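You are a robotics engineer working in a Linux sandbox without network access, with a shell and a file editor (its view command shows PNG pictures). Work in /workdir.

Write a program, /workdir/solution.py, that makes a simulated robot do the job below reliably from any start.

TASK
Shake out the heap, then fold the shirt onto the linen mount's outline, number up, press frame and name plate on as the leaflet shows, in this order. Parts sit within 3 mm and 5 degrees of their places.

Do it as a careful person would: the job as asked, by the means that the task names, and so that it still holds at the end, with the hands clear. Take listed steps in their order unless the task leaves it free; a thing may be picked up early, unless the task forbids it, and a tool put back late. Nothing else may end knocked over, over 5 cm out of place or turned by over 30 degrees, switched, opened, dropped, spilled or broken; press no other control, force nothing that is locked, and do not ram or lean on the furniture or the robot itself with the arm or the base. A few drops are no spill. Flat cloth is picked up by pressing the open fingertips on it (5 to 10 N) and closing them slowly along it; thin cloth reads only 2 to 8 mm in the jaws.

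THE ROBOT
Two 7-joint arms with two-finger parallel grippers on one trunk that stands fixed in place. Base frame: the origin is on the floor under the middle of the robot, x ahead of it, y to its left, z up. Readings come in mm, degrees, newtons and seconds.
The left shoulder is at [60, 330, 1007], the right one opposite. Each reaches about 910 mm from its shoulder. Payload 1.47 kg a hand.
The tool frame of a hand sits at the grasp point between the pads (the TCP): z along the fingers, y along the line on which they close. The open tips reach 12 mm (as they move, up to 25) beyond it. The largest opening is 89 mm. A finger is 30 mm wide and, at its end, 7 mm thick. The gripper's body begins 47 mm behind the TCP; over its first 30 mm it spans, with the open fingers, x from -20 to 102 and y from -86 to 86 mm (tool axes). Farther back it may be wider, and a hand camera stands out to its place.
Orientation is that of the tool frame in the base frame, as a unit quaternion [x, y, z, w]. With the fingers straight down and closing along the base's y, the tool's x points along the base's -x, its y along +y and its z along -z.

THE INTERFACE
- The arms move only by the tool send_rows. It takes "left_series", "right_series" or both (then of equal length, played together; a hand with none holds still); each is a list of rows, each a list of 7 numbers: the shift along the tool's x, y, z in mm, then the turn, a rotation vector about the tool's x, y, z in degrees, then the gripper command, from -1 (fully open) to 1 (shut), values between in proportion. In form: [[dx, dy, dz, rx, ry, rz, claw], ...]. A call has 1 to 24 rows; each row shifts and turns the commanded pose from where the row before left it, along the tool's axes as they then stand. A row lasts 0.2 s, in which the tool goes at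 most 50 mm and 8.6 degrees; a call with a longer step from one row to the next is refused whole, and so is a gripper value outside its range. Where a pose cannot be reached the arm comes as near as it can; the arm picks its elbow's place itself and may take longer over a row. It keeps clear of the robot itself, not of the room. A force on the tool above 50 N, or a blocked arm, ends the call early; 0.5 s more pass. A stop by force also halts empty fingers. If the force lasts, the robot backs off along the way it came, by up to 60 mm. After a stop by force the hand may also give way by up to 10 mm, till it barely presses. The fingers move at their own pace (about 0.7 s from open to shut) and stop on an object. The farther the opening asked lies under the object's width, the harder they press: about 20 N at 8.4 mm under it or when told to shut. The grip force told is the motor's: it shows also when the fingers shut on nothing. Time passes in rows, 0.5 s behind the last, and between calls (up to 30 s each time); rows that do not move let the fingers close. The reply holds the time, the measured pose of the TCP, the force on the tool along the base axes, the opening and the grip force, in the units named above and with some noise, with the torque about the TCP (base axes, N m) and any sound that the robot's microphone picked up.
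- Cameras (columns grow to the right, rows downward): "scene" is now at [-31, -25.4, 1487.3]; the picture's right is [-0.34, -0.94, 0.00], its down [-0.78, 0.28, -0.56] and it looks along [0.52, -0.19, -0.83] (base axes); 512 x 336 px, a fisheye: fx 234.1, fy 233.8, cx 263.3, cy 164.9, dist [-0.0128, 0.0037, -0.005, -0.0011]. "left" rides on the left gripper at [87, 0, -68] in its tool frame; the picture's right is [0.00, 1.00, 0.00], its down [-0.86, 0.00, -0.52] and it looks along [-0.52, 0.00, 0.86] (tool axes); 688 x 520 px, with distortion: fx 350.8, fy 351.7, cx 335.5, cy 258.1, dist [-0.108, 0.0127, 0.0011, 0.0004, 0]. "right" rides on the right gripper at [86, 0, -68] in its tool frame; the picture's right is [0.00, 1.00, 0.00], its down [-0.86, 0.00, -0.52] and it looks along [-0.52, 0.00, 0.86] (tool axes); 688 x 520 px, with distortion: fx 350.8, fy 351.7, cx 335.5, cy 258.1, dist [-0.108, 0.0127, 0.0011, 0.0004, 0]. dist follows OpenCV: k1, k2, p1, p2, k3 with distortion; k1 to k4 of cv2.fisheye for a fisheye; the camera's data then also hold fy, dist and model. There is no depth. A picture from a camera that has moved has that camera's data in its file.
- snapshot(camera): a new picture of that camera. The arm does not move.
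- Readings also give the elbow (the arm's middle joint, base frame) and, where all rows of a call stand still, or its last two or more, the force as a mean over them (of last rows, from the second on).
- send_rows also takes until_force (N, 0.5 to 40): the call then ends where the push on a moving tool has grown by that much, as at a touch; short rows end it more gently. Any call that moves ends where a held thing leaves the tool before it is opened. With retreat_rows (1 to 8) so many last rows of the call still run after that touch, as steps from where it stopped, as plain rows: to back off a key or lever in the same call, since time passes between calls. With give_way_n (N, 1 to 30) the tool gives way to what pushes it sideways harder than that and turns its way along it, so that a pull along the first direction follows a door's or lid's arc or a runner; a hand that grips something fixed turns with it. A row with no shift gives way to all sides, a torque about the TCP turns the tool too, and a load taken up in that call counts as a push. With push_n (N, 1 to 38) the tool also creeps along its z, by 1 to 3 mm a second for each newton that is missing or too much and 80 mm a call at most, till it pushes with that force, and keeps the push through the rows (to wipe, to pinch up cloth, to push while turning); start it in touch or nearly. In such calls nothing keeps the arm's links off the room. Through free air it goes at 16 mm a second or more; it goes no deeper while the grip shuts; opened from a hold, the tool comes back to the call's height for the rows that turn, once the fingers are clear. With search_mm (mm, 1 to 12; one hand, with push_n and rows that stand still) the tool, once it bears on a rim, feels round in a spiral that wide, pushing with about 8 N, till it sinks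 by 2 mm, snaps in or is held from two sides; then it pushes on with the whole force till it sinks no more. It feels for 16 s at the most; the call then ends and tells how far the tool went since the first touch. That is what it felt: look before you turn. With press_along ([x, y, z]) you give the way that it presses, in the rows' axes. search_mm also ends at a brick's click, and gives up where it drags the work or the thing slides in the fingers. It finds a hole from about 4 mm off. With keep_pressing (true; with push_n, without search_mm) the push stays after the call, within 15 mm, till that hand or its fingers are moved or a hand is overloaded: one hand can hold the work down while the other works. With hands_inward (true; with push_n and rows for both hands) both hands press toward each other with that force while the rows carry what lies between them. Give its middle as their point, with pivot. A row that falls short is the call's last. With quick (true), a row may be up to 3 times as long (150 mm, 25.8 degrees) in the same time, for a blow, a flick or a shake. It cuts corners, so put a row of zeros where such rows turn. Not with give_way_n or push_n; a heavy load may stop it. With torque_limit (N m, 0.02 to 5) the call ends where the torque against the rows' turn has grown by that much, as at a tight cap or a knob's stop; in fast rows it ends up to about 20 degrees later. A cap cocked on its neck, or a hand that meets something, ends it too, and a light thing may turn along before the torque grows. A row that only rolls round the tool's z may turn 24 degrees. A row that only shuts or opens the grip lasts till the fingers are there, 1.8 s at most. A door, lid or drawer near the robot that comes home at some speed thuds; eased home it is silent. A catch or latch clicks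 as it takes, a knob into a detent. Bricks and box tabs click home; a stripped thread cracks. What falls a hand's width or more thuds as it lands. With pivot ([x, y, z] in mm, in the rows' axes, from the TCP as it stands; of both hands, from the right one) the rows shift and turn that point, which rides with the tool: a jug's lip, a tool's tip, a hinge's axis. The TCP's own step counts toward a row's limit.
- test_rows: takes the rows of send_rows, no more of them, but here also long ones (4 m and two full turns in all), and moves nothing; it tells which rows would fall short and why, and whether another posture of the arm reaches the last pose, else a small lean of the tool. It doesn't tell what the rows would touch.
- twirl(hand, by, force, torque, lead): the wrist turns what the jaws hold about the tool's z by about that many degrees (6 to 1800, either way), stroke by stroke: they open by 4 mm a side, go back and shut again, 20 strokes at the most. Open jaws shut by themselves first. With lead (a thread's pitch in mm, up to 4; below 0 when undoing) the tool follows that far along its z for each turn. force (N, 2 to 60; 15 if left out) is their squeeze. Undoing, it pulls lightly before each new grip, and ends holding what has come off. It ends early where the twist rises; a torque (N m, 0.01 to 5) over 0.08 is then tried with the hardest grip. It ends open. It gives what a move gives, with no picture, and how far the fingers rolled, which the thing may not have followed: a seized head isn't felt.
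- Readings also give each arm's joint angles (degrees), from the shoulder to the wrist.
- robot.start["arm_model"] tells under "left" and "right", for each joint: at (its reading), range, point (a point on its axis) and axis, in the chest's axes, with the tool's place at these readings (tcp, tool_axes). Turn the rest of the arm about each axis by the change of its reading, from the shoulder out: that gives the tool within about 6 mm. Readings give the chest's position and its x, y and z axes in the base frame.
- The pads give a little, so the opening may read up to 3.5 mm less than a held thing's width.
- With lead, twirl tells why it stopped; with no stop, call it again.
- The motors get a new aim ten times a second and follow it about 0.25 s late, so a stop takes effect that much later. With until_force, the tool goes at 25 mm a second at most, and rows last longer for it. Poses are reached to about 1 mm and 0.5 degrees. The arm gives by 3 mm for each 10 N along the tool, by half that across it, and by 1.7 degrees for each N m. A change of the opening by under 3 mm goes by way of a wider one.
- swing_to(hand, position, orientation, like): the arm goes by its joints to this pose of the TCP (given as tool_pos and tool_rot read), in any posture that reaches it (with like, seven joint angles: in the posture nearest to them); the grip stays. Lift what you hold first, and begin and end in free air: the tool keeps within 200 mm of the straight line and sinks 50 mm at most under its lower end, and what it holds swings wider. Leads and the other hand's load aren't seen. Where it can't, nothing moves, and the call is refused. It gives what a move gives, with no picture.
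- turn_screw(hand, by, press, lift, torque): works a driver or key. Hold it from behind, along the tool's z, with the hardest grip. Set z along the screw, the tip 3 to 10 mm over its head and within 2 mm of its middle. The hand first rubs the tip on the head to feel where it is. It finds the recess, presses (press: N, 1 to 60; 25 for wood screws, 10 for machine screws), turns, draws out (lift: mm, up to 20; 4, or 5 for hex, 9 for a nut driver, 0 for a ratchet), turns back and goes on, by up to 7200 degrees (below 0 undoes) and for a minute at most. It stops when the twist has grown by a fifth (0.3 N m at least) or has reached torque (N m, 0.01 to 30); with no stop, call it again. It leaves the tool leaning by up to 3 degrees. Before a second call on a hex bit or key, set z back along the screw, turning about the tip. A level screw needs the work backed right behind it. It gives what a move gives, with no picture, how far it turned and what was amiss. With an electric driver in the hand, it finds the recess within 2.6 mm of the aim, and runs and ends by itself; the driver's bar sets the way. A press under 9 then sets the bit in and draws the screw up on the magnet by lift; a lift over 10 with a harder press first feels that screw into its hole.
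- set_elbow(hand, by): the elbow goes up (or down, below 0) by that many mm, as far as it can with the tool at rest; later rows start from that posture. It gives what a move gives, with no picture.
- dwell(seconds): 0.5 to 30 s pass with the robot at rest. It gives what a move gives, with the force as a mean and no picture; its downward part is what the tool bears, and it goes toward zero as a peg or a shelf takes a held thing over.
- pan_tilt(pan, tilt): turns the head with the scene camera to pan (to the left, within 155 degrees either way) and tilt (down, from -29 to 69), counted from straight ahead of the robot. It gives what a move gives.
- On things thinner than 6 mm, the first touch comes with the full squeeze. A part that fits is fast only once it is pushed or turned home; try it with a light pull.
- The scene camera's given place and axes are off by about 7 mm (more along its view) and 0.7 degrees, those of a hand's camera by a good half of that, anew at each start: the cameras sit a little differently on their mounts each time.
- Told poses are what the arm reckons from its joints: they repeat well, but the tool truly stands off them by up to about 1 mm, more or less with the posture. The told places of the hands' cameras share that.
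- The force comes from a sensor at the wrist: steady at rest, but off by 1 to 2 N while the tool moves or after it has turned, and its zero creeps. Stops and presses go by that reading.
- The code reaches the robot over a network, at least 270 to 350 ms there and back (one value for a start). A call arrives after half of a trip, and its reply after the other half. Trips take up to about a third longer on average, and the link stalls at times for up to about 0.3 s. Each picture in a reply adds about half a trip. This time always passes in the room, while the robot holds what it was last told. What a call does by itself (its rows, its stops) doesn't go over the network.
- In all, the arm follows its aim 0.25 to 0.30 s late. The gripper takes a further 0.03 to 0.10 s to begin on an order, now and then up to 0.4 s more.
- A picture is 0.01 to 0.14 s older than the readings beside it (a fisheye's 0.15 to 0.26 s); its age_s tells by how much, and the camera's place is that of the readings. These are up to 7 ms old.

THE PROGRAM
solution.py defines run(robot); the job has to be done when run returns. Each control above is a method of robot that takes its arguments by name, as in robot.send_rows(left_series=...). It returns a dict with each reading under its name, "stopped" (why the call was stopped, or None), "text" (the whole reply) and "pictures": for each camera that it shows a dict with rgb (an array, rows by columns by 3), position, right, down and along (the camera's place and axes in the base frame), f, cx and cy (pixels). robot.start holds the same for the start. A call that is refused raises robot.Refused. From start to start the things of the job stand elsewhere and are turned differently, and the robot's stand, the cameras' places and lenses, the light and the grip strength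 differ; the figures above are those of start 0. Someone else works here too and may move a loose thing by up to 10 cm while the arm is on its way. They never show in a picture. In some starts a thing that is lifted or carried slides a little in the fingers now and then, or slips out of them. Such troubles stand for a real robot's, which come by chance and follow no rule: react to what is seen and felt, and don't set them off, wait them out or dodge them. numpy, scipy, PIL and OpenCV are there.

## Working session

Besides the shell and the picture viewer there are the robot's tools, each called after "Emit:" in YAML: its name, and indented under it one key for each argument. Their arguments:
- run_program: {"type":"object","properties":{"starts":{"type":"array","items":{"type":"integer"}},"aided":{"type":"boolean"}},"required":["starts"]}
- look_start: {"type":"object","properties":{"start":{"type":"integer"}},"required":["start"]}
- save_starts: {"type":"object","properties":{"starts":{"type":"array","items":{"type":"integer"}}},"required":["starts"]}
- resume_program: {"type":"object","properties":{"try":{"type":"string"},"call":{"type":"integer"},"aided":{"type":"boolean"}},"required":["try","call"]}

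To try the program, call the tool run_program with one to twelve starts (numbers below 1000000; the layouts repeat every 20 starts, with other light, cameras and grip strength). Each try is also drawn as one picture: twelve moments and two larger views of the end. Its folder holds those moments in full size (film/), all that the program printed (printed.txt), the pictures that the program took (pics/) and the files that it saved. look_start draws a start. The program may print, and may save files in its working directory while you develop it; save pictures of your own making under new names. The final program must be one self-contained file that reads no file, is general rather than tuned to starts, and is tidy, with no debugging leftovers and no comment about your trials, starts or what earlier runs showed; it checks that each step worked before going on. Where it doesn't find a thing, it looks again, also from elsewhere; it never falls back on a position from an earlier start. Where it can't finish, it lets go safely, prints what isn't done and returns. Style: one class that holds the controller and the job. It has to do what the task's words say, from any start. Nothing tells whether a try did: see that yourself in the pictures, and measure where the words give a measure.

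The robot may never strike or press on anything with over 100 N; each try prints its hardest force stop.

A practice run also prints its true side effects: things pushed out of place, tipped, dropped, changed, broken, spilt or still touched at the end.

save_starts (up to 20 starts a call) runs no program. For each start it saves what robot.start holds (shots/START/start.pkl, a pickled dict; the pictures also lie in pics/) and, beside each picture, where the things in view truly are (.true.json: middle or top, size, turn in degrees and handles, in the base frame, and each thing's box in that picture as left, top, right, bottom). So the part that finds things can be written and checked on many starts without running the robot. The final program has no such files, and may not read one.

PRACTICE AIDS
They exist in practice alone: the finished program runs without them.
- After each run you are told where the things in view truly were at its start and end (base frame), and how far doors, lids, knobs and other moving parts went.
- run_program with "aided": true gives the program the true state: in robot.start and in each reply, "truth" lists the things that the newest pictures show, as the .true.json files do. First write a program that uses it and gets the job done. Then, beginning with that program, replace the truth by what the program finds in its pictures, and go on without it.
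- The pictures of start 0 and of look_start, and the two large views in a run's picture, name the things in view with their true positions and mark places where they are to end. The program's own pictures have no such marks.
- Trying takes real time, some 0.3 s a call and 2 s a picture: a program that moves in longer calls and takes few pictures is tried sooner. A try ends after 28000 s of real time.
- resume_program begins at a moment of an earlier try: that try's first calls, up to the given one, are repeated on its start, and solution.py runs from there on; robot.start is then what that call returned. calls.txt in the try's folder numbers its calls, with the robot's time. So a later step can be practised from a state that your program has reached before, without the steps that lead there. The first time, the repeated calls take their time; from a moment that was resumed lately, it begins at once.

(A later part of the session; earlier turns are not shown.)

```bash
cd /workdir; sed -n 1,520p solution.py
```

```text
"""Shakes out a shirt, folds it onto a linen mount, then presses on the frame and its name plate.

Lengths are in mm and angles in degrees, in the robot's base frame.
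"""
from collections import namedtuple
from contextlib import suppress

import cv2
import numpy as np
from scipy import ndimage
from scipy.optimize import least_squares
from scipy.spatial.transform import Rotation

HANDS = ("left", "right")
SIDE = {"left": 1, "right": -1}
OTHER = {"left": "right", "right": "left"}
Y, Z = np.eye(3)[1:]

# The robot
SHOULDER = {hand: np.array([60.0, 330.0 * SIDE[hand], 1007.0]) for hand in HANDS}
WRIST = 250.0                               # from the TCP back to the wrist
EASY_REACH = (255.0, 690.0)                 # shoulder to wrist, neither cramped nor stretched
TIP = 24.5                                  # the fingertips beyond the TCP, up to half open
FINGER = 30.0                               # its width
CAMERA = np.array([87.0, 0.0, -68.0])       # in the tool's axes
TIPS_AWAY = 103.0                           # the open fingertips from that camera, along its view
BODY = np.array([[x, y * s, -47.0] for x, y in ((102, 25), (20, 70), (-20, 70)) for s in (1, -1)])

# The things: sizes as (along x, along y), heights above the table
TABLE = 740.0
DESK = ((170.0, -900.0), (766.0, 640.0))    # the part of the table in front of the leaflet
PAD_TOP = 18.0
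LINEN_TOP = 27.0
BOARD_TOP = 11.0                            # what the frame and the plate lie on at first
SEAT_TOP = 20.0                             # what the frame stands on once it is home
FRAME_HEIGHT = 72.0
GLASS = 11.0                                # its depth under the rim
RAIL = 18.0
PLATE_HEIGHT = 12.0                         # with its pins
PINS = 6.0
PIN_SPAN = 44.0
HEM = 305.0
LENGTH = 435.0
COLLAR = 105.0                              # between its tips
STRIP = 167.0                               # the width with the sides folded in; the last fold spreads it
FOLDED = (220.0, 180.0)
PATIENCE = 1800.0                           # seconds after which the shirt is not shaken out anew

Pose = namedtuple("Pose", "place heading lean roll gap")        # of a hand, see fingers_down
Cloth = namedtuple("Cloth", "edge points print")                # as points on the table
Shape = namedtuple("Shape", "name size colour band contrast")   # a rectangle with a band of some colour along its edge


class Mishap(Exception):
    """A step went wrong and has to be begun again."""


# ---- Geometry

def turn(degrees):
    """The rotation about the vertical."""
    return Rotation.from_euler("z", degrees, degrees=True).as_matrix()


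def fingers_down(heading, lean=0.0, roll=0.0):
    """Tool axes with the camera's side toward heading; lean moves the wrist to that side, roll to the left of it."""
    return Rotation.from_euler("ZYX", np.stack([heading, lean, -roll], -1), degrees=True).as_matrix() * [1, -1, -1]


def axes_of(pose):
    return fingers_down(pose.heading, pose.lean, pose.roll)


def between(first, second, part):
    return Pose(*(a + (b - a) * part for a, b in zip(first, second)))


def moved(pose, by, **changes):
    return pose._replace(place=pose.place + by, **changes)


def at(xy, z):
    """Points of the table's plane, raised to z."""
    xy = np.asarray(xy, float)[..., :2]
    return np.concatenate([xy, np.broadcast_to(z, xy.shape[:-1])[..., None]], -1)


def unit(v):
    return np.asarray(v, float) / max(np.linalg.norm(v), 1e-9)


def heading_of(v):
    return np.degrees(np.arctan2(v[..., 1], v[..., 0]))


def toward(heading):
    return np.array([np.cos(np.radians(heading)), np.sin(np.radians(heading))])


def wrapped(degrees, period=360.0):
    return (degrees + period / 2) % period - period / 2


def placed(pose, points):
    """Points of a thing's own plane on the table, for its pose (x, y, yaw)."""
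    return np.asarray(points, float) @ turn(pose[2])[:2, :2].T + pose[:2]


def local(pose, points):
    """The inverse of placed."""
    return (np.asarray(points, float) - pose[:2]) @ turn(pose[2])[:2, :2]


def beyond(pose, size, points):
    """How far points lie outside a rectangle; below 0 within it."""
    return (np.abs(local(pose, points)) - np.array(size) / 2).max(-1)


def grid(low, high, step):
    """Points of a box as an array [along x, along y, ..., coordinate]."""
    return np.stack(np.meshgrid(*(np.arange(a, b, step) for a, b in zip(low, high)), indexing="ij"), -1)


# ---- Pictures

def corrected(view, offset):
    """A picture whose camera is shifted and turned, in its own axes, by offset."""
    axes = view["told_axes"]
    return dict(view, place=view["told_place"] + offset[:3] @ axes,
                axes=Rotation.from_rotvec(offset[3:], degrees=True).as_matrix() @ axes)


def project(view, points):
    """The pixels of points in space."""
    c = (np.asarray(points, float) - view["place"]) @ view["axes"].T
    x, y = np.moveaxis(c[..., :2] / np.maximum(c[..., 2:], 1.0), -1, 0)
    r2, d = x * x + y * y, view["dist"]
    if view["model"] == "fisheye":
        r = np.sqrt(r2) + 1e-9
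        t = np.arctan(r)
        k = t * np.polyval([d[3], d[2], d[1], d[0], 1], t * t) / r
        u, v = x * k, y * k
    else:
        k = np.where(r2 < 4, np.polyval([d[4], d[1], d[0], 1], r2), 10.0)
        u = x * k + 2 * d[2] * x * y + d[3] * (r2 + 2 * x * x)
        v = y * k + 2 * d[3] * x * y + d[2] * (r2 + 2 * y * y)
    return np.stack([u * view["f"] + view["cx"], v * view["fy"] + view["cy"]], -1)


def sample(view, points):
    """The colours that a picture shows at points in space; NaN where it does not see them."""
    pixels = np.clip(project(view, points), -1e4, 1e4).astype(np.float32)
    return cv2.remap(view["rgb"], pixels.reshape(len(points), -1, 2), None, cv2.INTER_LINEAR,
                     borderValue=(np.nan,) * 3).reshape(points.shape)


def redness(rgb):
    return np.log((rgb[..., 0] + 8) / (rgb[..., 1] + 8))


def blueness(rgb):
    return np.log((rgb[..., 2] + 8) / (rgb[..., 1] + 8))


MOUNT = Shape("mount", (253.0, 213.0), lambda rgb: np.where(blueness(rgb) > 0.05, np.nan, -redness(rgb)), 16.0, 0.035)
PAD = Shape("mount's pad", (312.0, 272.0), lambda rgb: np.where(blueness(rgb) > 0.05, np.nan, redness(rgb)), 10.0, 0.08)
FRAME = Shape("frame", (291.0, 251.0), lambda rgb: redness(rgb) + blueness(rgb), 16.0, 0.05)
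PLATE = Shape("name plate", (16.0, 66.0), lambda rgb: -redness(rgb) - blueness(rgb), 6.0, 0.1)


def find_band(view, shape, z, near, radius):
    """Pose and contrast of the rectangle near that place whose border shows most of the shape's colour."""
    step, half = shape.band / 4, np.array(shape.size) / 2
    reach = np.ceil((np.hypot(*half) + 2 * shape.band) / step) * step
    points = grid(np.subtract(near[:2], radius + reach), np.add(near[:2], radius + reach), step)
    image = shape.colour(sample(view, at(points, z)))
    seen = np.isfinite(image).astype(np.float32)
    image = np.nan_to_num(np.clip(image, -1.2, 1.2)).astype(np.float32)
    offsets = grid((-reach, -reach), (reach + step / 2,) * 2, step)
    allowed = np.abs(points - near[:2]).max(-1) <= radius

    def mean(region):
        total, share = (cv2.filter2D(layer, -1, region.astype(np.float32) / region.sum()) for layer in (image, seen))
        return np.where(share > 0.3, total / np.maximum(share, 0.3), np.nan)

    best = (None, -np.inf)
    for yaw in range(-30, 31, 3):
        q = local(np.array([0, 0, yaw]), offsets)
        depth, across = (np.abs(q) - half).max(-1), (np.abs(q) - half).argmax(-1)
        sides = [(across == axis) & (q[..., axis] * sign > 0) & (np.abs(depth) < shape.band)
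                 for axis in (0, 1) for sign in (-1, 1)]
        steps = np.nan_to_num([mean(side & (depth <= 0)) - mean(side & (depth > 0)) for side in sides])
        score = np.where(allowed, (np.minimum(steps, 6 * shape.contrast).mean(0) + steps.min(0)) / 2, -1)
        where = np.unravel_index(score.argmax(), score.shape)
        if score[where] > best[1]:
            best = (np.array([*points[where], yaw], float), float(score[where]))
    return best


def edge_marks(view, shape, z, pose, reach):
    """Finds a rectangle's sides near their expected places, four marks on each.

    A mark is a ray in the camera's axes, with the axis and sign of its side.
    """
    marks, across = [], np.arange(-reach - 4, reach + 4.1, 0.25)
    for axis in (0, 1):
        along = np.linspace(-0.4, 0.4, 96) * shape.size[1 - axis]
        for sign in (-1, 1):
            q = np.zeros((len(along), len(across), 2))
            q[..., axis], q[..., 1 - axis] = sign * (shape.size[axis] / 2 + across), along[:, None]
            profiles = shape.colour(sample(view, at(placed(pose, q), z)).reshape(4, 24, -1, 3).mean(1))
            for profile, middle in zip(profiles, q.reshape(4, 24, -1, 2).mean(1)):
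                if np.isfinite(profile).all():
                    k = 16 + ndimage.gaussian_filter1d(profile, 4, order=1)[16:-16].argmin()
                    marks.append([*view["axes"] @ (at(placed(pose, middle[k]), z) - view["place"]), axis, sign])
    return np.array(marks).reshape(-1, 5)


def mark_errors(view, marks, shape, z, pose):
    """How far each mark lies outside its side of the rectangle."""
    rays = marks[:, :3] @ view["axes"]
    hits = view["place"][:2] + rays[:, :2] * ((z - view["place"][2]) / rays[:, 2:])
    axis = marks[:, 3].astype(int)
    return local(pose, hits)[np.arange(len(marks)), axis] * marks[:, 4] - np.array(shape.size)[axis] / 2


def robust_fit(errors, start, spread):
    """The values with the least errors, outliers aside; spread is how far each is expected from its start."""
    values, weights = start, 1.0
    for scale in (3.0, 1.0, 0.6, 0.6):
        values = least_squares(lambda v: np.concatenate([weights * errors(v) / 0.4, (v - start) / spread]), values).x
        weights = 1 / (1 + (errors(values) / scale) ** 2)
    return values


def find_rectangle(view, shape, z, near, radius):
    """The pose of a rectangle with its top at about z, its marks, and that top's seeming height; or None."""
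    pose, contrast = find_band(view, shape, z, near, radius)
    if contrast < shape.contrast:
        return None
    values = np.array([*pose, z])
    for reach in (shape.band / 2, shape.band / 4):
        marks = edge_marks(view, shape, values[3], values[:3], reach)
        if len(marks) < 10:
            return None
        values = robust_fit(lambda v: mark_errors(view, marks, shape, v[3], v[:3]), values, np.array([20, 20, 10, 8]))
    agree = np.abs(mark_errors(view, marks, shape, values[3], values[:3])) < 1.5
    return (values[:3], marks, values[3]) if agree.sum() >= 9 else None


def fit_camera(sights, shape, z, pose):
    """A rectangle's pose and the camera's offset, from pairs of a view and its marks."""
    def errors(v):
        return np.concatenate([mark_errors(corrected(view, v[4:]), marks, shape, z, v[:3]) - v[3] for view, marks in sights])

    values = robust_fit(errors, np.array([*pose, *np.zeros(7)]), np.array([50, 50, 10, 0.5, 3, 3, 4, 0.3, 0.3, 0.3]))
    return values[:3], values[4:], np.mean(np.abs(errors(values)) < 1.0)


def centred_on_fingers(views, offset, far):
    """A hand camera's offset that also holds close by, where the fingers have to show as each other's mirror image.

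    The fingers' edges are those that all views share. What is seen at the distance far stays in its place.
    """
    tips = at(grid((16, -70), (34, 70.1), 0.25)[..., ::-1], TIPS_AWAY)
    shades = [sample(corrected(view, offset), view["told_place"] + tips @ view["told_axes"]).sum(-1) for view in views]
    edges = np.sqrt(np.median([ndimage.gaussian_gradient_magnitude(np.log(shade + 30), 2) for shade in shades], 0))
    aside = max(range(-32, 33), key=lambda shift: np.vdot(edges, np.roll(edges[:, ::-1], shift, 1))) / 8
    return offset - aside / (far - TIPS_AWAY) * np.array([far, 0, 0, 0, np.degrees(1), 0])


# ---- The outline of cloth

def disc(radius):
    return cv2.getStructuringElement(cv2.MORPH_ELLIPSE, (2 * radius + 1, 2 * radius + 1))


def cloth_masks(colours, cell):
    """The largest blue patch with its print filled in, and that print; cell is a pixel's size."""
    colours = cv2.GaussianBlur(colours, (0, 0), 0.8)
    blue = cv2.morphologyEx((blueness(colours) > 0.12).astype(np.uint8), cv2.MORPH_OPEN, disc(1))
    labels, count = ndimage.label(cv2.morphologyEx(blue, cv2.MORPH_CLOSE, disc(round(9 / cell))))
    if count == 0:
        return labels > 0, labels > 0
    cloth = ndimage.binary_fill_holes(labels == 1 + np.bincount(labels.ravel())[1:].argmax())
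    inner = cv2.erode(cloth.astype(np.uint8), disc(round(6 / cell))) > 0
    red = colours[..., 0]
    return cloth, inner & (red > 1.9 * np.nanmedian(red[cloth])) & (blueness(colours) < 0.15)


def border(mask, points):
    """The edge of a patch as points 2 mm apart, running anticlockwise."""
    cells = max(cv2.findContours(mask.astype(np.uint8), cv2.RETR_EXTERNAL, cv2.CHAIN_APPROX_NONE)[0], key=len)[:, 0]
    line = ndimage.gaussian_filter1d(points[cells[:, 1], cells[:, 0]], 1.0, axis=0, mode="wrap")
    if cv2.contourArea(line.astype(np.float32), oriented=True) < 0:
        line = line[::-1]
    line = np.vstack([line, line[:1]])
    run = np.concatenate([[0], np.cumsum(np.linalg.norm(np.diff(line, axis=0), axis=1))])
    return np.stack([np.interp(np.arange(0, run[-1], 2.0), run, c) for c in line.T], -1)


def bends(edge, arm):
    """How far the edge turns at each point, between chords of that length, and the way into the cloth there."""
    before, after = (np.roll(edge, k * round(arm / 2), 0) - edge for k in (1, -1))
    bend = wrapped(heading_of(after) - heading_of(-before))
    return bend, toward(heading_of(-before) + bend / 2 + 90).T


def corners(edge):
    """Indices of the edge's outward corners."""
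    bend = bends(edge, 36)[0]
    return np.flatnonzero((bend > 38) & (bend == ndimage.maximum_filter1d(bend, 25, mode="wrap")))


def tip(edge, distance):
    """Index of the point that is both far out, by the given distances, and sharp."""
    return int((distance + 0.3 * np.minimum(bends(edge, 30)[0], 110)).argmax())


def straightness(edge, start, count):
    """How far a stretch of the edge strays from its chord, and the chord."""
    piece = edge[(start + np.arange(count + 1)) % len(edge)]
    chord = piece[-1] - piece[0]
    return np.abs((piece - piece[0]) @ unit([-chord[1], chord[0]])).max(), chord


def find_hem(edge, heading=None):
    """Indices of the hem's two corners, the cloth lying left of the way from the first to the second, or None.

    Where that way's heading is known, a less tidy hem will do.
    """
    best, found = 65 if heading is None else 110, None
    for first in corners(edge):
        for second in corners(edge):
            stray, chord = straightness(edge, first, (second - first) % len(edge))
            short = HEM - np.linalg.norm(chord)
            if not -28 < short < 60 or (heading is not None and abs(wrapped(heading_of(chord) - heading)) > 30):
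                continue
            sides = [straightness(edge, first - 70, 70), straightness(edge, second, 70)]
            bend = [wrapped(k * (heading_of(side) - heading_of(chord))) for k, (_, side) in zip((-1, 1), sides)]
            faults = sorted(2 * side_stray + abs(b - 90) for (side_stray, _), b in zip(sides, bend))
            fault = stray + max(short / 2, -short) + faults[0] + faults[1] / 2
            if fault < best:
                best, found = fault, (first, second)
    return found


def fit_body(edge, pose, width, length):
    """Refines the pose of a straight-sided end of the cloth; its x runs from the end's middle along the cloth.

    Also tells the width, and how far the end and the sides stray from straight lines.
    """
    def errors(values, end, sides):
        q = local(values[:3], edge)
        return np.concatenate([0.5 * q[end, 0], np.abs(q[sides, 1]) - values[3] / 2])

    values = np.array([*pose, width])
    for slack in (40, 25):
        q = local(values[:3], edge)
        end = (np.abs(q[:, 0]) < slack) & (np.abs(q[:, 1]) < values[3] / 2 - 25)
        sides = (q[:, 0] > 30) & (q[:, 0] < length) & (np.abs(q[:, 1]) > values[3] / 4)
        if end.sum() < 20 or sides.sum() < 40:
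            return values[:3], 0.0, np.inf
        values = least_squares(errors, values, args=(end, sides), loss="soft_l1", f_scale=3).x
    return values[:3], values[3], np.percentile(np.abs(errors(values, end, sides)), 90)


def extent(cloth, pose):
    """How far the cloth runs along a pose's x."""
    return local(pose, cloth.edge)[:, 0].max()


def collar_tips(cloth, pose):
    """Where the collar's two tips lie across the axis of a shirt whose hem has that pose."""
    along, across = local(pose, cloth.edge).T
    end = across[along > along.max() - 25]
    middle = (end.min() + end.max()) / 2
    return across[[tip(cloth.edge, along - 1000 * (side * (across - middle) < 15)) for side in (-1, 1)]]


def side_edge(cloth, pose, side, places):
    """How far the cloth stands out from its axis at these places along it; side 1 is on the robot's left."""
    q = local(pose, cloth.edge) * (1, side * np.sign(toward(pose[2])[0]))
    return np.array([q[np.abs(q[:, 0] - x) < 10, 1].max(initial=0.0) for x in places])


# ---- The name plate and its holes

def brass_patches(colours, scale, glare=1.0):
    """Labels the patches that are yellower, or by glare brighter, than what is around; scale is pixels a millimetre."""
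    colours = cv2.GaussianBlur(np.nan_to_num(colours), (0, 0), 0.5 * scale)
    around = cv2.medianBlur(colours.astype(np.uint8), 50 * scale + 1).astype(np.float32)
    shine = np.maximum(np.log((colours[..., 0] + 8) / (around[..., 0] + 8)), 0) * (blueness(colours) < -0.03)
    brass = PLATE.colour(colours) - np.maximum(PLATE.colour(around), 0.12) + glare * shine > 0.22
    return ndimage.label(cv2.morphologyEx(brass.astype(np.uint8), cv2.MORPH_CLOSE, disc(scale)))[0]


def find_brass(view, z, near, radius):
    """The pose of the name plate near that place, however it lies, or None."""
    points = grid(np.subtract(near[:2], radius + 45), np.add(near[:2], radius + 45), 0.5)
    colours, found, best = sample(view, at(points, z)), None, 0.75
    for glare in (1.0, 0.0):
        labels = brass_patches(colours, 2, glare)
        for label in np.flatnonzero(np.bincount(labels.ravel())[1:] > 1000) + 1:
            patch, shades = points[labels == label], colours[labels == label]
            golden = np.nanpercentile(-blueness(shades), 95) + np.nanmedian(shades[:, 0]) / 500
            pose = np.array([0, 0, wrapped(heading_of(np.linalg.eigh(np.cov(patch.T))[1][:, 0]), 180)])
            low, high = np.percentile(local(pose, patch), (2, 98), axis=0)
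            if high[0] - low[0] < 22 and 52 < high[1] - low[1] < 74 and golden > best:
                found, best = np.array([*placed(pose, (low + high) / 2), pose[2]]), golden
        if found is not None:
            break
    return found


def plate_roll(view, z, pose):
    """How far the name plate has rolled toward its x: 0 on its pins, 38 aslant, 90 on an edge, 180 on its face."""
    q = grid((-30, -40), (30, 40), 0.25)
    colours, across, along = sample(view, at(placed(pose, q), z)), q[:, 0, 0], np.abs(q[0, :, 1])
    labels = brass_patches(colours, 4)
    brass = labels == 1 + np.bincount(labels[np.abs(across) < 8].ravel(), minlength=2)[1:].argmax()
    body = across[brass[:, along < 17].mean(1) > 0.5]
    if len(body) == 0:
        raise Mishap("the name plate is not clearly seen")
    across = across - body.mean()
    if np.ptp(body) < 11:
        return -90 * np.sign(across @ brass[:, np.abs(along - PIN_SPAN / 2) < 2].sum(1))
    shade = np.log(np.nan_to_num(colours[..., 0]) + 8)
    letters = (shade - ndimage.median_filter(shade, (1, 21)))[:, along < 17].std(1) * (np.abs(across) < 6.5)
    if letters.max() < 0.07:
        return 180
    line = across[letters > 0.45 * letters.max()] - 0.35
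    off_middle, shrunk = (line.min() + line.max()) / 2, 4.5 - np.ptp(line)
    return 38 * np.sign(off_middle) if abs(off_middle) + shrunk > 1.7 else 0


def find_holes(view, z, seat):
    """The pose of the two holes in the frame's rail, near seat, or None."""
    q = grid((-18, -42), (18, 42), 0.25)
    shade = np.log(np.nan_to_num(sample(view, at(placed(seat, q), z)), nan=255).sum(-1) + 10)
    dark = cv2.GaussianBlur(ndimage.gaussian_filter1d(shade, 20, axis=1) - shade, (0, 0), 5)
    near = [np.where(np.abs(q - (0, sign * PIN_SPAN / 2)).max(-1) < 10, dark, 0) for sign in (1, -1)]
    first, second = (placed(seat, q.reshape(-1, 2)[scores.argmax()]) for scores in near)
    if min(scores.max() for scores in near) < 0.4 or abs(np.linalg.norm(first - second) - PIN_SPAN) > 2.5:
        return None
    return np.array([*(first + second) / 2, heading_of(first - second) - 90])


class ShirtFramer:
    """Drives the two arms through the whole job."""

    def __init__(self, robot):
        self.robot = robot
        self.reading = robot.start
        self.aim, self.sent = {}, {}
        self.queue, self.busy = [], set()
        self.offset = {camera: np.zeros(6) for camera in (*HANDS, "scene")}
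        self.grip_turn = {}
        self.clicks = 0                     # catches heard to snap, less those heard to pop
        self.framed = self.cramped = False
        self.table = TABLE
        self.lane = 0.0
        self.mount = self.frame = self.plate = None
        self.rim = BOARD_TOP + FRAME_HEIGHT
        self.aim.update(self.resting(HANDS))
        self.halt()

    def require(self, fact, complaint):
        if not fact:
            raise Mishap(complaint)

    def found(self, thing, complaint):
        if thing is None:
            raise Mishap(complaint)
        return thing

    # ---- Moving

    def call(self, control, **arguments):
        """Works one of the robot's controls, and keeps its readings and the count of clicks."""
        try:
            self.reading = getattr(self.robot, control)(**arguments)
        except self.robot.Refused as refusal:
            raise Mishap(str(refusal)) from refusal
        sounds = self.reading["text"].partition("heard:")[2].partition("\n")[0]
        self.clicks += sounds.count("snap") - sounds.count("pop")

    def measured(self, hand):
        return np.array(self.reading[hand + "_tool_pos"]), Rotation.from_quat(self.reading[hand + "_tool_rot"]).as_matrix()

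    def holds(self, hand, least=1.2):
        return self.aim[hand].gap == 0 and self.reading[hand + "_finger_gap"] > least

    def plan(self, goals, speed=45.0, rows=1):
        """Queues a straight move of the hands in goals; speed is in mm a row."""
        for hand, goal in goals.items():
            now = self.aim[hand]
            swivel = np.linalg.norm(np.subtract(goal[1:4], now[1:4]))
            rows = max(rows, np.linalg.norm(goal.place - now.place) / speed, swivel / max(7.0, speed / 6))
        rows = int(np.ceil(rows - 1e-6)) if goals else 0
        for k in range(1, rows + 1):
            self.queue.append(self.aim | {hand: between(self.aim[hand], goal, k / rows) for hand, goal in goals.items()})
        self.aim.update(goals)
        self.busy.update(goals)

    def row(self, hand, pose):
        """The row that leads from the pose last sent to this one."""
        place, axes = self.sent[hand]
        self.sent[hand] = pose.place, axes_of(pose)
        twist = Rotation.from_matrix(axes.T @ self.sent[hand][1]).as_rotvec(degrees=True)
        return [float(v) for v in (*(pose.place - place) @ axes, *twist, np.clip(1 - pose.gap / 44.5, -1, 1))]

    def play(self, **options):
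        """Runs the queued moves, and tells whether a touch that was asked for ended them."""
        steps, hands = self.queue, sorted(self.busy)
        self.queue, self.busy = [], set()
        for first in range(0, len(steps), 24):
            series = {hand + "_series": [self.row(hand, step[hand]) for step in steps[first:first + 24]] for hand in hands}
            rows = np.array(list(series.values()))
            shift, twist = np.linalg.norm(rows[..., :3], axis=-1), np.linalg.norm(rows[..., 3:6], axis=-1)
```

```bash
cd /workdir; sed -n 520,1000p solution.py
```

```text
            shift, twist = np.linalg.norm(rows[..., :3], axis=-1), np.linalg.norm(rows[..., 3:6], axis=-1)
            quick = {"quick": True} if shift.max() > 49.9 or twist.max() > 8.55 else {}
            self.call("send_rows", **series, **quick, **options)
            stopped = self.reading["stopped"]
            astray = max(np.linalg.norm(self.measured(hand)[0] - self.sent[hand][0]) for hand in hands)
            at_rest = shift[:, -1].max() < 13 and twist[:, -1].max() < 3
            if stopped or options or at_rest or "short by" in self.reading["text"]:
                self.sent.update({hand: self.measured(hand) for hand in hands})
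            if stopped or options or astray > 25:
                for hand in hands:
                    self.take_up_pose(hand)
            if stopped and "as much as was asked" in stopped:
                return True
            if (stopped and "search_mm" not in options) or (astray > 25 and not options):
                raise Mishap(stopped or "a place was out of reach")
        return False

    def move(self, goals, speed=45.0, rows=1, **options):
        self.plan(goals, speed, rows)
        return self.play(**options)

    def take_up_pose(self, hand):
        """Goes on from where the hand really is."""
        place, axes = self.sent[hand] = self.measured(hand)
        heading, lean, roll = Rotation.from_matrix(axes * [1, -1, -1]).as_euler("ZYX", degrees=True)
        aim = self.aim[hand]
        self.aim[hand] = Pose(place, aim.heading + wrapped(heading - aim.heading), lean, -roll, aim.gap)

    def shifted(self, hands, by=0.0, **changes):
        return {hand: moved(self.aim[hand], by, **changes) for hand in hands}

    def tips(self, hand):
        return self.aim[hand].place + TIP * axes_of(self.aim[hand])[:, 2]

    def ground(self, xy):
        """The height of what stands on the table at these points."""
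        height = PAD_TOP * (beyond(self.mount, PAD.size, xy) < 0) + (LINEN_TOP - PAD_TOP) * (beyond(self.mount, MOUNT.size, xy) < 0)
        return self.table + np.where(beyond(self.frame, FRAME.size, xy) < 0, self.rim, height)

    def reach(self, hand, tips, heading=None, tilt=(0.0, 0.0), gap=None, level=False):
        """The pose with the fingertips at tips, as near the wished angles as the arm's reach and the frame allow.

        tilt is how far the wrist is to lean toward the base's x and y; level keeps both fingertips equally high.
        """
        heading = 90.0 * SIDE[hand] if heading is None else heading
        most_roll = 0 if level else 45
        swivels, leans, rolls = grid((-75, -55, -most_roll), (76, 56, most_roll + 1), 5.0).reshape(-1, 3).T
        axes = fingers_down(heading + swivels, leans, rolls)
        along = axes[..., 2]
        places = tips - TIP * along
        arm = places - WRIST * along - SHOULDER[hand]
        span = np.linalg.norm(arm, axis=-1)
        body = places[:, None] + np.einsum("nij,kj->nki", axes, BODY)
        clash = np.minimum(10 - beyond(self.frame, FRAME.size, body[..., :2]), self.table + self.rim + 10 - body[..., 2])
        off_tilt = np.degrees(np.arccos(np.clip(-along @ unit([*np.tan(np.radians(tilt)), 1]), -1, 1)))
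        cost = (off_tilt + np.abs(swivels) + np.abs(span - np.clip(span, *EASY_REACH))
                + 3 * np.maximum(np.abs(heading + swivels - heading_of(arm)) - 145, 0) + 20 * np.maximum(clash.max(1), 0))
        best = cost.argmin()
        return Pose(places[best], heading + swivels[best], leans[best], rolls[best], self.aim[hand].gap if gap is None else gap)

    def lift_off(self, hands, rise):
        """Queues a move straight up that keeps the hands' angles as far as their reach allows."""
        poses = {}
        for hand in hands:
            along = axes_of(self.aim[hand])[:, 2]
            poses[hand] = self.reach(hand, self.tips(hand) + rise * Z, self.aim[hand].heading,
                                     np.degrees(np.arctan(along[:2] / along[2])))
        self.plan(poses, 55)

    def resting(self, hands):
        """Poses beside the work, out of the cameras' way."""
        return {hand: Pose(np.array([400.0, 400.0 * SIDE[hand] + self.lane / 2, self.table + 380]), 90.0 * SIDE[hand], 0.0, 0.0, 89.0)
                for hand in hands}

    def swing(self, hand, pose):
        """Brings a free arm to a pose by its joints, with the elbow up and so clear of the walls."""
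        outward = heading_of(pose.place - WRIST * axes_of(pose)[:, 2] - SHOULDER[hand])
        posture = [-SIDE[hand] * outward, -20, 0, 110, 0, 90, SIDE[hand] * wrapped(pose.heading - outward)]
        self.play()
        place, axes = self.measured(hand)
        if np.linalg.norm(place - pose.place) > 3 or np.abs(axes - axes_of(pose)).max() > 0.03:
            with suppress(Mishap):
                self.call("swing_to", hand=hand, position=pose.place.tolist(), like=[float(q) for q in posture],
                          orientation=Rotation.from_matrix(axes_of(pose)).as_quat().tolist())
                self.aim[hand] = pose._replace(gap=self.aim[hand].gap)
            self.take_up_pose(hand)
        if np.linalg.norm(self.aim[hand].place - pose.place) > 3 or self.aim[hand].gap != pose.gap:
            self.move({hand: pose}, 90, rows=2)

    def park(self, hands=HANDS):
        """Runs what is queued and takes the hands up and out of the way."""
        low = [hand for hand in hands if self.aim[hand].place[2] < self.table + 170]
        with suppress(Mishap):
            if low:
                self.lift_off(low, self.table + 190 - min(self.aim[hand].place[2] for hand in low))
            self.play()
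        for hand, pose in self.resting(hands).items():
            with suppress(Mishap):
                self.swing(hand, pose)

    def halt(self):
        """Forgets the queued moves."""
        self.queue, self.busy = [], set()
        for hand in HANDS:
            self.take_up_pose(hand)
            self.aim[hand] = self.aim[hand]._replace(gap=0.0 if self.reading[hand + "_finger_force"] > 5 else 45.0)

    # ---- Looking

    def look(self, camera):
        """A new picture, with its camera's place and axes as calibrated."""
        picture = self.robot.snapshot(camera=camera)["pictures"][camera]
        u, _, v = np.linalg.svd(np.array([picture[axis] for axis in ("right", "down", "along")]))
        view = dict(picture, rgb=np.asarray(picture["rgb"], np.float32), told_place=np.array(picture["position"]), told_axes=u @ v)
        return corrected(view, self.offset[camera])

    def look_down(self, hand, xy, height, heading=0.0):
        """A picture from a hand's camera straight above xy, with the other hand at rest."""
        pose = Pose(at(xy, self.table + height) - fingers_down(heading, -18.0) @ CAMERA, heading, -18.0, 0.0, 89.0)
        self.park([OTHER[hand]])
        self.swing(hand, pose)
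        return self.look(hand)

    def locate(self, shape, top, places, hand=None):
        """Looks down at these places in turn till a shape shows; gives its pose and the height of its top."""
        for xy in places:
            for _ in range(3):
                xy = np.clip(xy[:2], (330, -620), (500, 450))
                view = self.look_down(hand or ("left" if xy[1] > -240 else "right"), xy, top + 400)
                found = find_rectangle(view, shape, self.table + top, xy, 140)
                if found is None:
                    break
                if np.linalg.norm(np.clip(found[0][:2], (330, -620), (500, 450)) - xy) < 35:
                    return found[0], found[2] - self.table
                xy = found[0]
        raise Mishap(f"the {shape.name} is not found")

    def calibrate(self, hand, shape, top, places):
        """Finds a shape, and from turned views of it how the hand's camera sits."""
        self.offset[hand] = np.zeros(6)
        pose, z = self.locate(shape, top, places, hand)[0], self.table + top
        outward, sights = heading_of(pose[:2] - SHOULDER[hand][:2]), []
        for swivel, height in ((0, 420), (65, 350), (130, 390)):
            view = self.look_down(hand, pose, top + height, outward + swivel * SIDE[hand])
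            found = find_rectangle(view, shape, z, pose, 24)
            if found is None:
                raise Mishap(f"the {shape.name} is not clearly seen")
            sights.append((view, found[1]))
        pose, offset, agreement = fit_camera(sights, shape, z, pose)
        if agreement < 0.7:
            raise Mishap(f"the views of the {shape.name} do not agree")
        self.offset[hand] = centred_on_fingers([view for view, _ in sights], offset, 390)
        return pose

    def check_mount(self):
        """Makes sure that the mount is still where it was."""
        with suppress(Mishap):
            pose = self.locate(PAD, PAD_TOP, [self.mount + (0, away, 0) for away in (0, 120, -120)], "left")[0]
            if np.abs(pose - self.mount).max() > 2.5:
                self.mount = pose

    def survey(self):
        """Finds the mount, the frame and the free lane between them, and calibrates the hands' cameras."""
        self.park()
        self.call("pan_tilt", pan=-8, tilt=52)
        self.mount = self.calibrate("left", MOUNT, LINEN_TOP, [(400, y) for y in (250, 100, 400)])
        self.frame = self.calibrate("right", FRAME, self.rim, [(410, self.mount[1] - away) for away in (690, 560, 820)])
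        self.plate = np.array([*placed(self.frame, (-FRAME.size[0] / 2 - 28, 0)), self.frame[2]])
        pad = self.mount[1] - PAD.size[1] / 2
        wall = placed(self.frame, np.multiply(FRAME.size, [(0.5, 0.5), (-0.5, 0.5)]))[:, 1].max()
        self.lane = max((pad + wall) / 2, min(wall + 235, pad - 170))

    # ---- Handling cloth

    def trace(self, view, low, high, thickness=3.0):
        """The shirt as a picture shows it between two corners on the table."""
        points = grid(np.maximum(low, DESK[0]), np.minimum(high, DESK[1]), 2.0)
        cloth, printed = cloth_masks(sample(view, at(points, self.ground(points) + thickness)), 2.0)
        return Cloth(border(cloth, points), points[cloth], points[printed]) if cloth.sum() > 400 else None

    def see_shirt(self, xy, height=520, thickness=3.0):
        """Looks down at the shirt, expected at xy, from above its middle."""
        self.park()
        for attempt in range(4):
            xy = np.clip(xy, (330, -550), (520, 450))
            view = self.look_down("left" if xy[1] > 0 else "right", xy, height)
            cloth = self.trace(view, xy - 450, xy + 450, thickness) or self.trace(self.look("scene"), *DESK)
            if cloth is None:
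                xy = np.array([420, self.lane + 300 * (-1) ** attempt])
                continue
            middle = (cloth.edge.min(0) + cloth.edge.max(0)) / 2
            if cloth.edge[:, 0].max() > xy[0] + 0.44 * height:
                middle[0] = max(middle[0], xy[0] + 61)
            if attempt > 1 or np.all(np.abs(np.clip(middle, (330, -550), (520, 450)) - xy) < (60, 130)):
                return cloth
            xy = middle
        raise Mishap("the shirt is not found")

    def see_hanging(self, hands):
        """How far the shirt seems to hang below the hands, and the area of print that faces the robot."""
        top = np.mean([self.tips(hand) for hand in hands], 0)
        plane = grid((top[1] - 200, self.table + 20), (top[1] + 200, top[2]), 3.0)
        cloth, printed = cloth_masks(sample(self.look("scene"), np.insert(plane, 0, top[0], axis=-1)), 3.0)
        if not cloth.any():
            raise Mishap("the shirt did not come up")
        return top[2] - plane[cloth][:, 1].min(), 9 * printed.sum()

    def hampered(self, spots):
        """Tells at which places the frame, the pad's steps or the table's ends are in a pinch's way."""
        return ((np.abs(beyond(self.frame, FRAME.size, spots)) < 15) | (np.abs(beyond(self.mount, PAD.size, spots) + 12) < 36)
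                | (spots[..., 0] > DESK[1][0] - 45) | (spots[..., 0] < DESK[0][0] + 45))

    def touching(self, hand, spot, floor, heading, gap, lean=0.0):
        """The pose with the fingertips level and their lowest corners at that height."""
        pose = self.reach(hand, at(spot, floor), heading, (0, lean * SIDE[hand]), gap, level=True)
        return moved(pose, Z * FINGER / 2 * abs(np.sin(np.radians(pose.lean))))

    def pinch(self, spots, headings=None, gap=40.0, lean=0.0):
        """Presses the open fingertips on the cloth and closes them slowly; lean sets the wrists apart."""
        poses = {}
        for hand, spot in spots.items():
            floor = self.ground(spot + grid((-20, -20), (21, 21), 20)).max()
            poses[hand] = self.touching(hand, spot, floor + 6, (headings or {}).get(hand), gap, lean)
        self.plan({hand: moved(pose, 110 * Z) for hand, pose in poses.items()}, 90)
        self.plan({hand: moved(pose, 12 * Z) for hand, pose in poses.items()})
        for _ in range(2):
            self.move(poses)
            self.plan(poses, rows=2)
            self.plan(self.shifted(poses, gap=0.0), rows=4)
            self.move(self.shifted(poses), push_n=6)
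            poses = {hand: pose._replace(gap=gap + 25) for hand, pose in poses.items() if not self.holds(hand)}
            if not poses:
                return
            self.plan(self.shifted(poses, 20 * Z))
            self.plan(self.shifted(poses, gap=gap + 25), rows=3)
        raise Mishap("the fingers closed on nothing")

    def pinch_pair(self, left, right, lean=0.0):
        """Pinches two places, closing across the line between them."""
        spots, across = {"left": left, "right": right}, 90 + wrapped(heading_of(left - right) - 90)
        outward = {"left": across, "right": across - 180}
        headings = {hand: outward[hand] - 180 * SIDE[hand] * (outward[hand] * SIDE[hand] > 150) for hand in HANDS}
        self.park()
        self.pinch(spots, headings, lean=lean)
        self.grip_turn = {hand: self.aim[hand].heading - across for hand in HANDS}

    def in_line(self, middle, height, span, across=90.0, lean=0.0):
        """Poses for both hands that hold an edge; across is the heading from the right hand to the left."""
        return {hand: self.reach(hand, at(middle + SIDE[hand] * span / 2 * toward(across), self.table + height),
                                 across + self.grip_turn[hand], (0, lean * SIDE[hand])) for hand in HANDS}

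    def span(self):
        return np.linalg.norm(self.tips("left") - self.tips("right"))

    def shake(self, hands, rise):
        for by in (rise, -rise, rise, -rise):
            self.plan(self.shifted(hands, by * Z), 140)
        self.move(self.shifted(hands), rows=2)

    def release(self, hands, away=(0.0, 0.0)):
        """Opens the fingers, giving way so that they do not push the cloth, and lifts them off."""
        self.plan(self.shifted(hands, at(away, 0.0), gap=32.0), rows=2)
        self.plan(self.shifted(hands))
        self.plan(self.shifted(hands, at(away, 25.0)), 15)
        self.lift_off(hands, 110)

    def put_cloth_down(self):
        """Lowers whatever cloth is held, lets go and takes the hands away."""
        self.halt()
        holding = [hand for hand in HANDS if self.holds(hand) and self.tips(hand)[2] > self.table + 130]
        with suppress(Mishap):
            if len(holding) == 1:
                self.plan(self.resting([OTHER[holding[0]]]), 90)
                self.plan({hand: self.reach(hand, at((430, self.lane), self.tips(hand)[2])) for hand in holding}, 60)
            self.move({hand: self.reach(hand, at(self.tips(hand), self.table + 120), self.aim[hand].heading) for hand in holding})
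        with suppress(Mishap):
            self.release(HANDS)
            self.play()
        self.park()

    # ---- Shaking out

    def pick_tip(self, edge, distance):
        """The spot to pinch at the edge's farthest corner, or as near to it as the fingers can get."""
        spots = edge + 16 * bends(edge, 30)[1]
        return spots[(np.linalg.norm(spots - spots[tip(edge, distance)], axis=1) + 300 * self.hampered(spots)).argmin()]

    def dangle(self, hand):
        """Shakes the shirt in one hand, then trails it on the table; the other hand pinches its lowest corner."""
        side, other = SIDE[hand], OTHER[hand]
        under = np.array([430.0, side * max(side * self.lane - 50, -130)])
        self.lift_off([hand], 180)
        self.plan({hand: self.reach(hand, at(under, self.table + 600), tilt=(0, 45 * side))} | self.resting([other]), 80)
        self.shake([hand], -130)
        length = self.see_hanging([hand])[0] - 35
        end = under + (0, side * 300)
        self.plan({hand: self.reach(hand, at(under, self.table + min(length + 55, 600)), tilt=(0, 35 * side))}, 70)
        self.plan({hand: self.reach(hand, at(end, self.table + max(length - 230, 120)), tilt=(0, 15 * side))}, 55)
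        self.plan({other: self.reach(other, at(under, self.table + 240), gap=89.0, level=True)}, 100)
        self.move(self.shifted([other]))
        cloth = self.trace(self.look(other), under - 260, under + 260)
        if cloth is None:
            raise Mishap("the shirt's lowest corner is not seen")
        self.pinch({other: self.pick_tip(cloth.edge, -side * cloth.edge[:, 1])})
        return length

    def untangle(self, cloth, laid):
        """Passes the shirt from hand to hand by its lowest corner, till both hold it at its full length.

        Of a shirt that was laid out, the nearest corner hung free and so is not rolled up.
        """
        spot = self.pick_tip(cloth.edge, -cloth.edge[:, 0] if laid else np.linalg.norm(cloth.edge - cloth.points.mean(0), axis=1))
        hand = "left" if spot[1] > self.lane / 2 else "right"
        self.park()
        self.pinch({hand: spot})
        for passes in range(5):
            if self.dangle(hand) > 425 - 15 * max(passes - 2, 0) or passes == 4:
                break
            self.plan(self.shifted([hand], gap=50.0), rows=2)
            self.plan(self.shifted([hand], (0, 60 * SIDE[hand], 50)) | self.shifted([OTHER[hand]], 60 * Z), 80)
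            hand = OTHER[hand]
        self.grip_turn = {"left": 0.0, "right": -180.0}

    def stretch_and_lay(self):
        """Pulls the two held corners apart, shakes the shirt and draws it out on the table."""
        span = self.span()
        self.plan({hand: moved(self.aim[hand], Z * max(self.table + 150 - self.aim[hand].place[2], 0)) for hand in HANDS}, 60)
        self.plan(self.in_line((360, self.lane), 410, span, lean=20), 70)
        self.move(self.shifted(HANDS))
        self.move({hand: moved(self.aim[hand], SIDE[hand] * (540 - span) / 2 * Y) for hand in HANDS}, 10, until_force=3)
        span = self.span() - 8
        self.plan(self.in_line((360, self.lane), 410, span, lean=20))
        self.shake(HANDS, 120)
        self.plan(self.in_line((250, self.lane), 360, span, lean=20), 60)
        self.plan(self.in_line((615, self.lane), 110, span), 60)
        self.plan(self.in_line((640, self.lane), 20, span - 20))
        self.release(HANDS)

    def far_corners(self, edge):
        """The corner that hung lowest and the held one farthest from it, if the shirt has unrolled that far."""
        ends = [self.pick_tip(edge, side * edge[:, 1] + edge[:, 0] / 2) for side in (1, -1)]
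        depth = (edge - ends[0]) @ toward(heading_of(ends[0] - ends[1]) + 90)
        low = self.pick_tip(edge, depth)
        far = max(ends, key=lambda end: np.linalg.norm(end - low))
        return [low, far] if depth.max() > 215 and np.linalg.norm(far - low) > 340 else None

    def hem_spots(self, edge, heading=None):
        """The places to pinch at the hem's corners, if it shows."""
        hem = find_hem(edge, heading)
        if hem is None:
            return None
        first, second = edge[list(hem)]
        along = unit(second - first)
        inward = toward(heading_of(along) + 90)
        return [first + 18 * along + 14 * inward, second - 18 * along + 14 * inward]

    def hang_by_hem(self, left, right):
        """Lifts the shirt by its hem and shakes it; tells whether the number faces the robot."""
        self.pinch_pair(left, right)
        span = np.linalg.norm(left - right)
        self.plan(self.shifted(HANDS, 150 * Z), 60)
        self.plan(self.in_line((360, self.lane), 530, span, lean=10), 70)
        self.shake(HANDS, -100)
        return self.see_hanging(HANDS)[1] > 1800

    def swap_hands(self):
        """Lays the hem down lengthwise, and gives the places where each hand takes the other's corner."""
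        span, rim = self.span(), self.mount[1] - PAD.size[1] / 2
        self.plan(self.in_line((430, rim), 470, span, 45.0, 15), 70)
        self.plan(self.in_line((450, rim + 110), 380, span, 0.0, 20), 70)
        self.plan(self.in_line((450, rim - 170), 22, span, 0.0, 20), 60)
        self.release(HANDS, (0, -8))
        return self.found(self.hem_spots(self.see_shirt(np.array([450, rim - 50])).edge, 0.0), "the hem is not seen")

    def turn_sleeves_back(self):
        """Trails the hanging shirt's back on the table, so that its sleeves do not curl under its front."""
        span = self.span()
        self.plan(self.in_line((540, self.lane), 440, span, lean=10), 60)
        self.plan(self.in_line((270, self.lane), 150, span), 55)
        self.plan(self.in_line((250, self.lane), 480, span, lean=10), 55)

    def lay_face_down(self):
        """Draws the hanging shirt out beside the mount, the collar toward the robot and a sleeve on the linen."""
        span, lane = self.span(), self.mount[1] - PAD.size[1] / 2 - 105
        self.plan(self.in_line((215, lane), 455, span, lean=10), 50)
        self.plan(self.shifted(HANDS), rows=2)
        self.plan(self.in_line((650, lane), 45, span), 60)
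        self.plan(self.in_line((670, lane), 12, span), 20)
        self.release(HANDS, (8, 0))

    def flat_pose(self, cloth, shoulders):
        """The pose of the hem, if the shirt lies spread out face down with its shoulders at least that wide."""
        far = np.percentile(cloth.points[:, 0], 98)
        guess = (far + 8, cloth.points[cloth.points[:, 0] > far - 150, 1].mean(), 180.0)
        pose, width, stray = fit_body(cloth.edge, guess, HEM, 200)
        length, collar = extent(cloth, pose), collar_tips(cloth, pose)
        if (abs(width - HEM) > 25 or stray > 12 or length < LENGTH - 55 or abs(pose[2] - 180) > 15
                or abs(collar.mean()) > 35 or abs(np.ptp(collar) - COLLAR) > 30):
            return None
        pose[2] += np.degrees((collar.mean() + 10) / length)    # the folds draw the collar that far to the right
        narrowest = min(side_edge(cloth, pose, side, [length - 65])[0] for side in (1, -1))
        return pose if len(cloth.print) < 100 and narrowest > shoulders else None

    def shake_out(self):
        """Brings the shirt from any state to lie flat; gives its outline and the pose of its hem."""
        where, done = np.array([440, self.lane]), []
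        while self.reading["clock"] < PATIENCE:
            cloth = self.see_shirt(where)
            where, hem = np.array([480, self.lane + 40]), self.hem_spots(cloth.edge)
            pose = self.flat_pose(cloth, 150 - 15 * done.count("hem"))
            if pose is not None and "hem" in done:
                return cloth, pose
            try:
                if hem and done[-3:] != ["hem"] * 3 and done[-2:] != ["hem", "mishap"]:
                    done.append("hem")
                    if self.hang_by_hem(*sorted(hem, key=lambda spot: -spot[1])):
                        self.hang_by_hem(*self.swap_hands())
                    else:
                        self.turn_sleeves_back()
                    self.lay_face_down()
                    continue
                stretched = done[-1:] in (["untangle"], ["corners"]) and done[-3:] != ["corners"] * 3
                corners_apart = stretched and self.far_corners(cloth.edge)
                if corners_apart:
                    done.append("corners")
                    self.pinch_pair(*sorted(corners_apart, key=lambda spot: -spot[1]))
                else:
                    done.append("untangle")
                    self.untangle(cloth, laid=len(done) > 1 and done[-2] != "mishap")
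                self.stretch_and_lay()
            except Mishap:
                done.append("mishap")
                self.put_cloth_down()
        raise Mishap("the shirt does not come to lie flat")

    # ---- Folding

    def fold_over(self, targets, tilt, rest, arc):
        """Carries pinched edges over, sets them down and lets go; arc holds pairs of a share of the way and a rise."""
        starts = {hand: self.aim[hand] for hand in targets}
        ends = {hand: self.reach(hand, at(target, self.ground(target) + rest), starts[hand].heading, tilt[hand])
                for hand, target in targets.items()}
        for k in range(len(arc[min(targets)])):
            self.plan({hand: moved(between(starts[hand], ends[hand], arc[hand][k][0]), arc[hand][k][1] * Z) for hand in targets}, 30)
        self.plan(ends, 20)
        way = np.mean([unit((ends[hand].place - starts[hand].place)[:2]) for hand in targets], 0)
        self.release(targets, 5 * way)

    def fold_side(self, cloth, pose, side):
        """Folds a sleeve and its side in; side is 1 for the one on the robot's left."""
        hand = "left" if side > 0 else "right"
        cross, length = OTHER[hand], extent(cloth, pose)

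        def spot(along, out):
            return placed(pose, (along, -side * out))

        along = {hand: 34.0, cross: length - 118}
        out = {h: side_edge(cloth, pose, side, [along[h]])[0] - 17 for h in HANDS}
        while out[cross] > 150 and beyond(self.frame, FRAME.size, spot(along[cross], out[cross])) < 82:
            out[cross] -= 3
        self.park()
        self.pinch({cross: spot(along[cross], out[cross])}, {cross: 0.0})
        climbed = self.ground(spot(along[cross], out[cross])) - self.table
        self.plan(self.shifted([cross], 15 * Z), 15)
        aside = at(spot(along[cross], min(out[cross] - 15, 160)), self.table + 50 + climbed / 2)
        self.plan({cross: self.reach(cross, aside, self.aim[cross].heading, (0, -35 * side))}, 30)
        self.pinch({hand: spot(along[hand], out[hand])}, {hand: 0.0})
        out[cross] += climbed / 3
        self.fold_over({h: spot(along[h], STRIP + 4 - out[h]) for h in HANDS},
                       {hand: (0, -10 * side), cross: (0, -25 * side)}, 15,
                       {hand: ((0.1, 18), (0.4, 32), (0.75, 22)), cross: ((0.2, 35), (0.45, 42), (0.8, 22))})

    def tuck_in(self, pose, side):
        """Draws a folded side farther in where it stands out."""
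        for tucks in range(4):
            cloth = self.see_shirt(placed(pose, (LENGTH / 2, 0)), thickness=7)
            places = np.arange(15, extent(cloth, pose) - 20, 10)
            edge = side_edge(cloth, pose, side, places)
            excess = edge.max() - STRIP / 2
            if excess < 12 or tucks == 3:
                break
```

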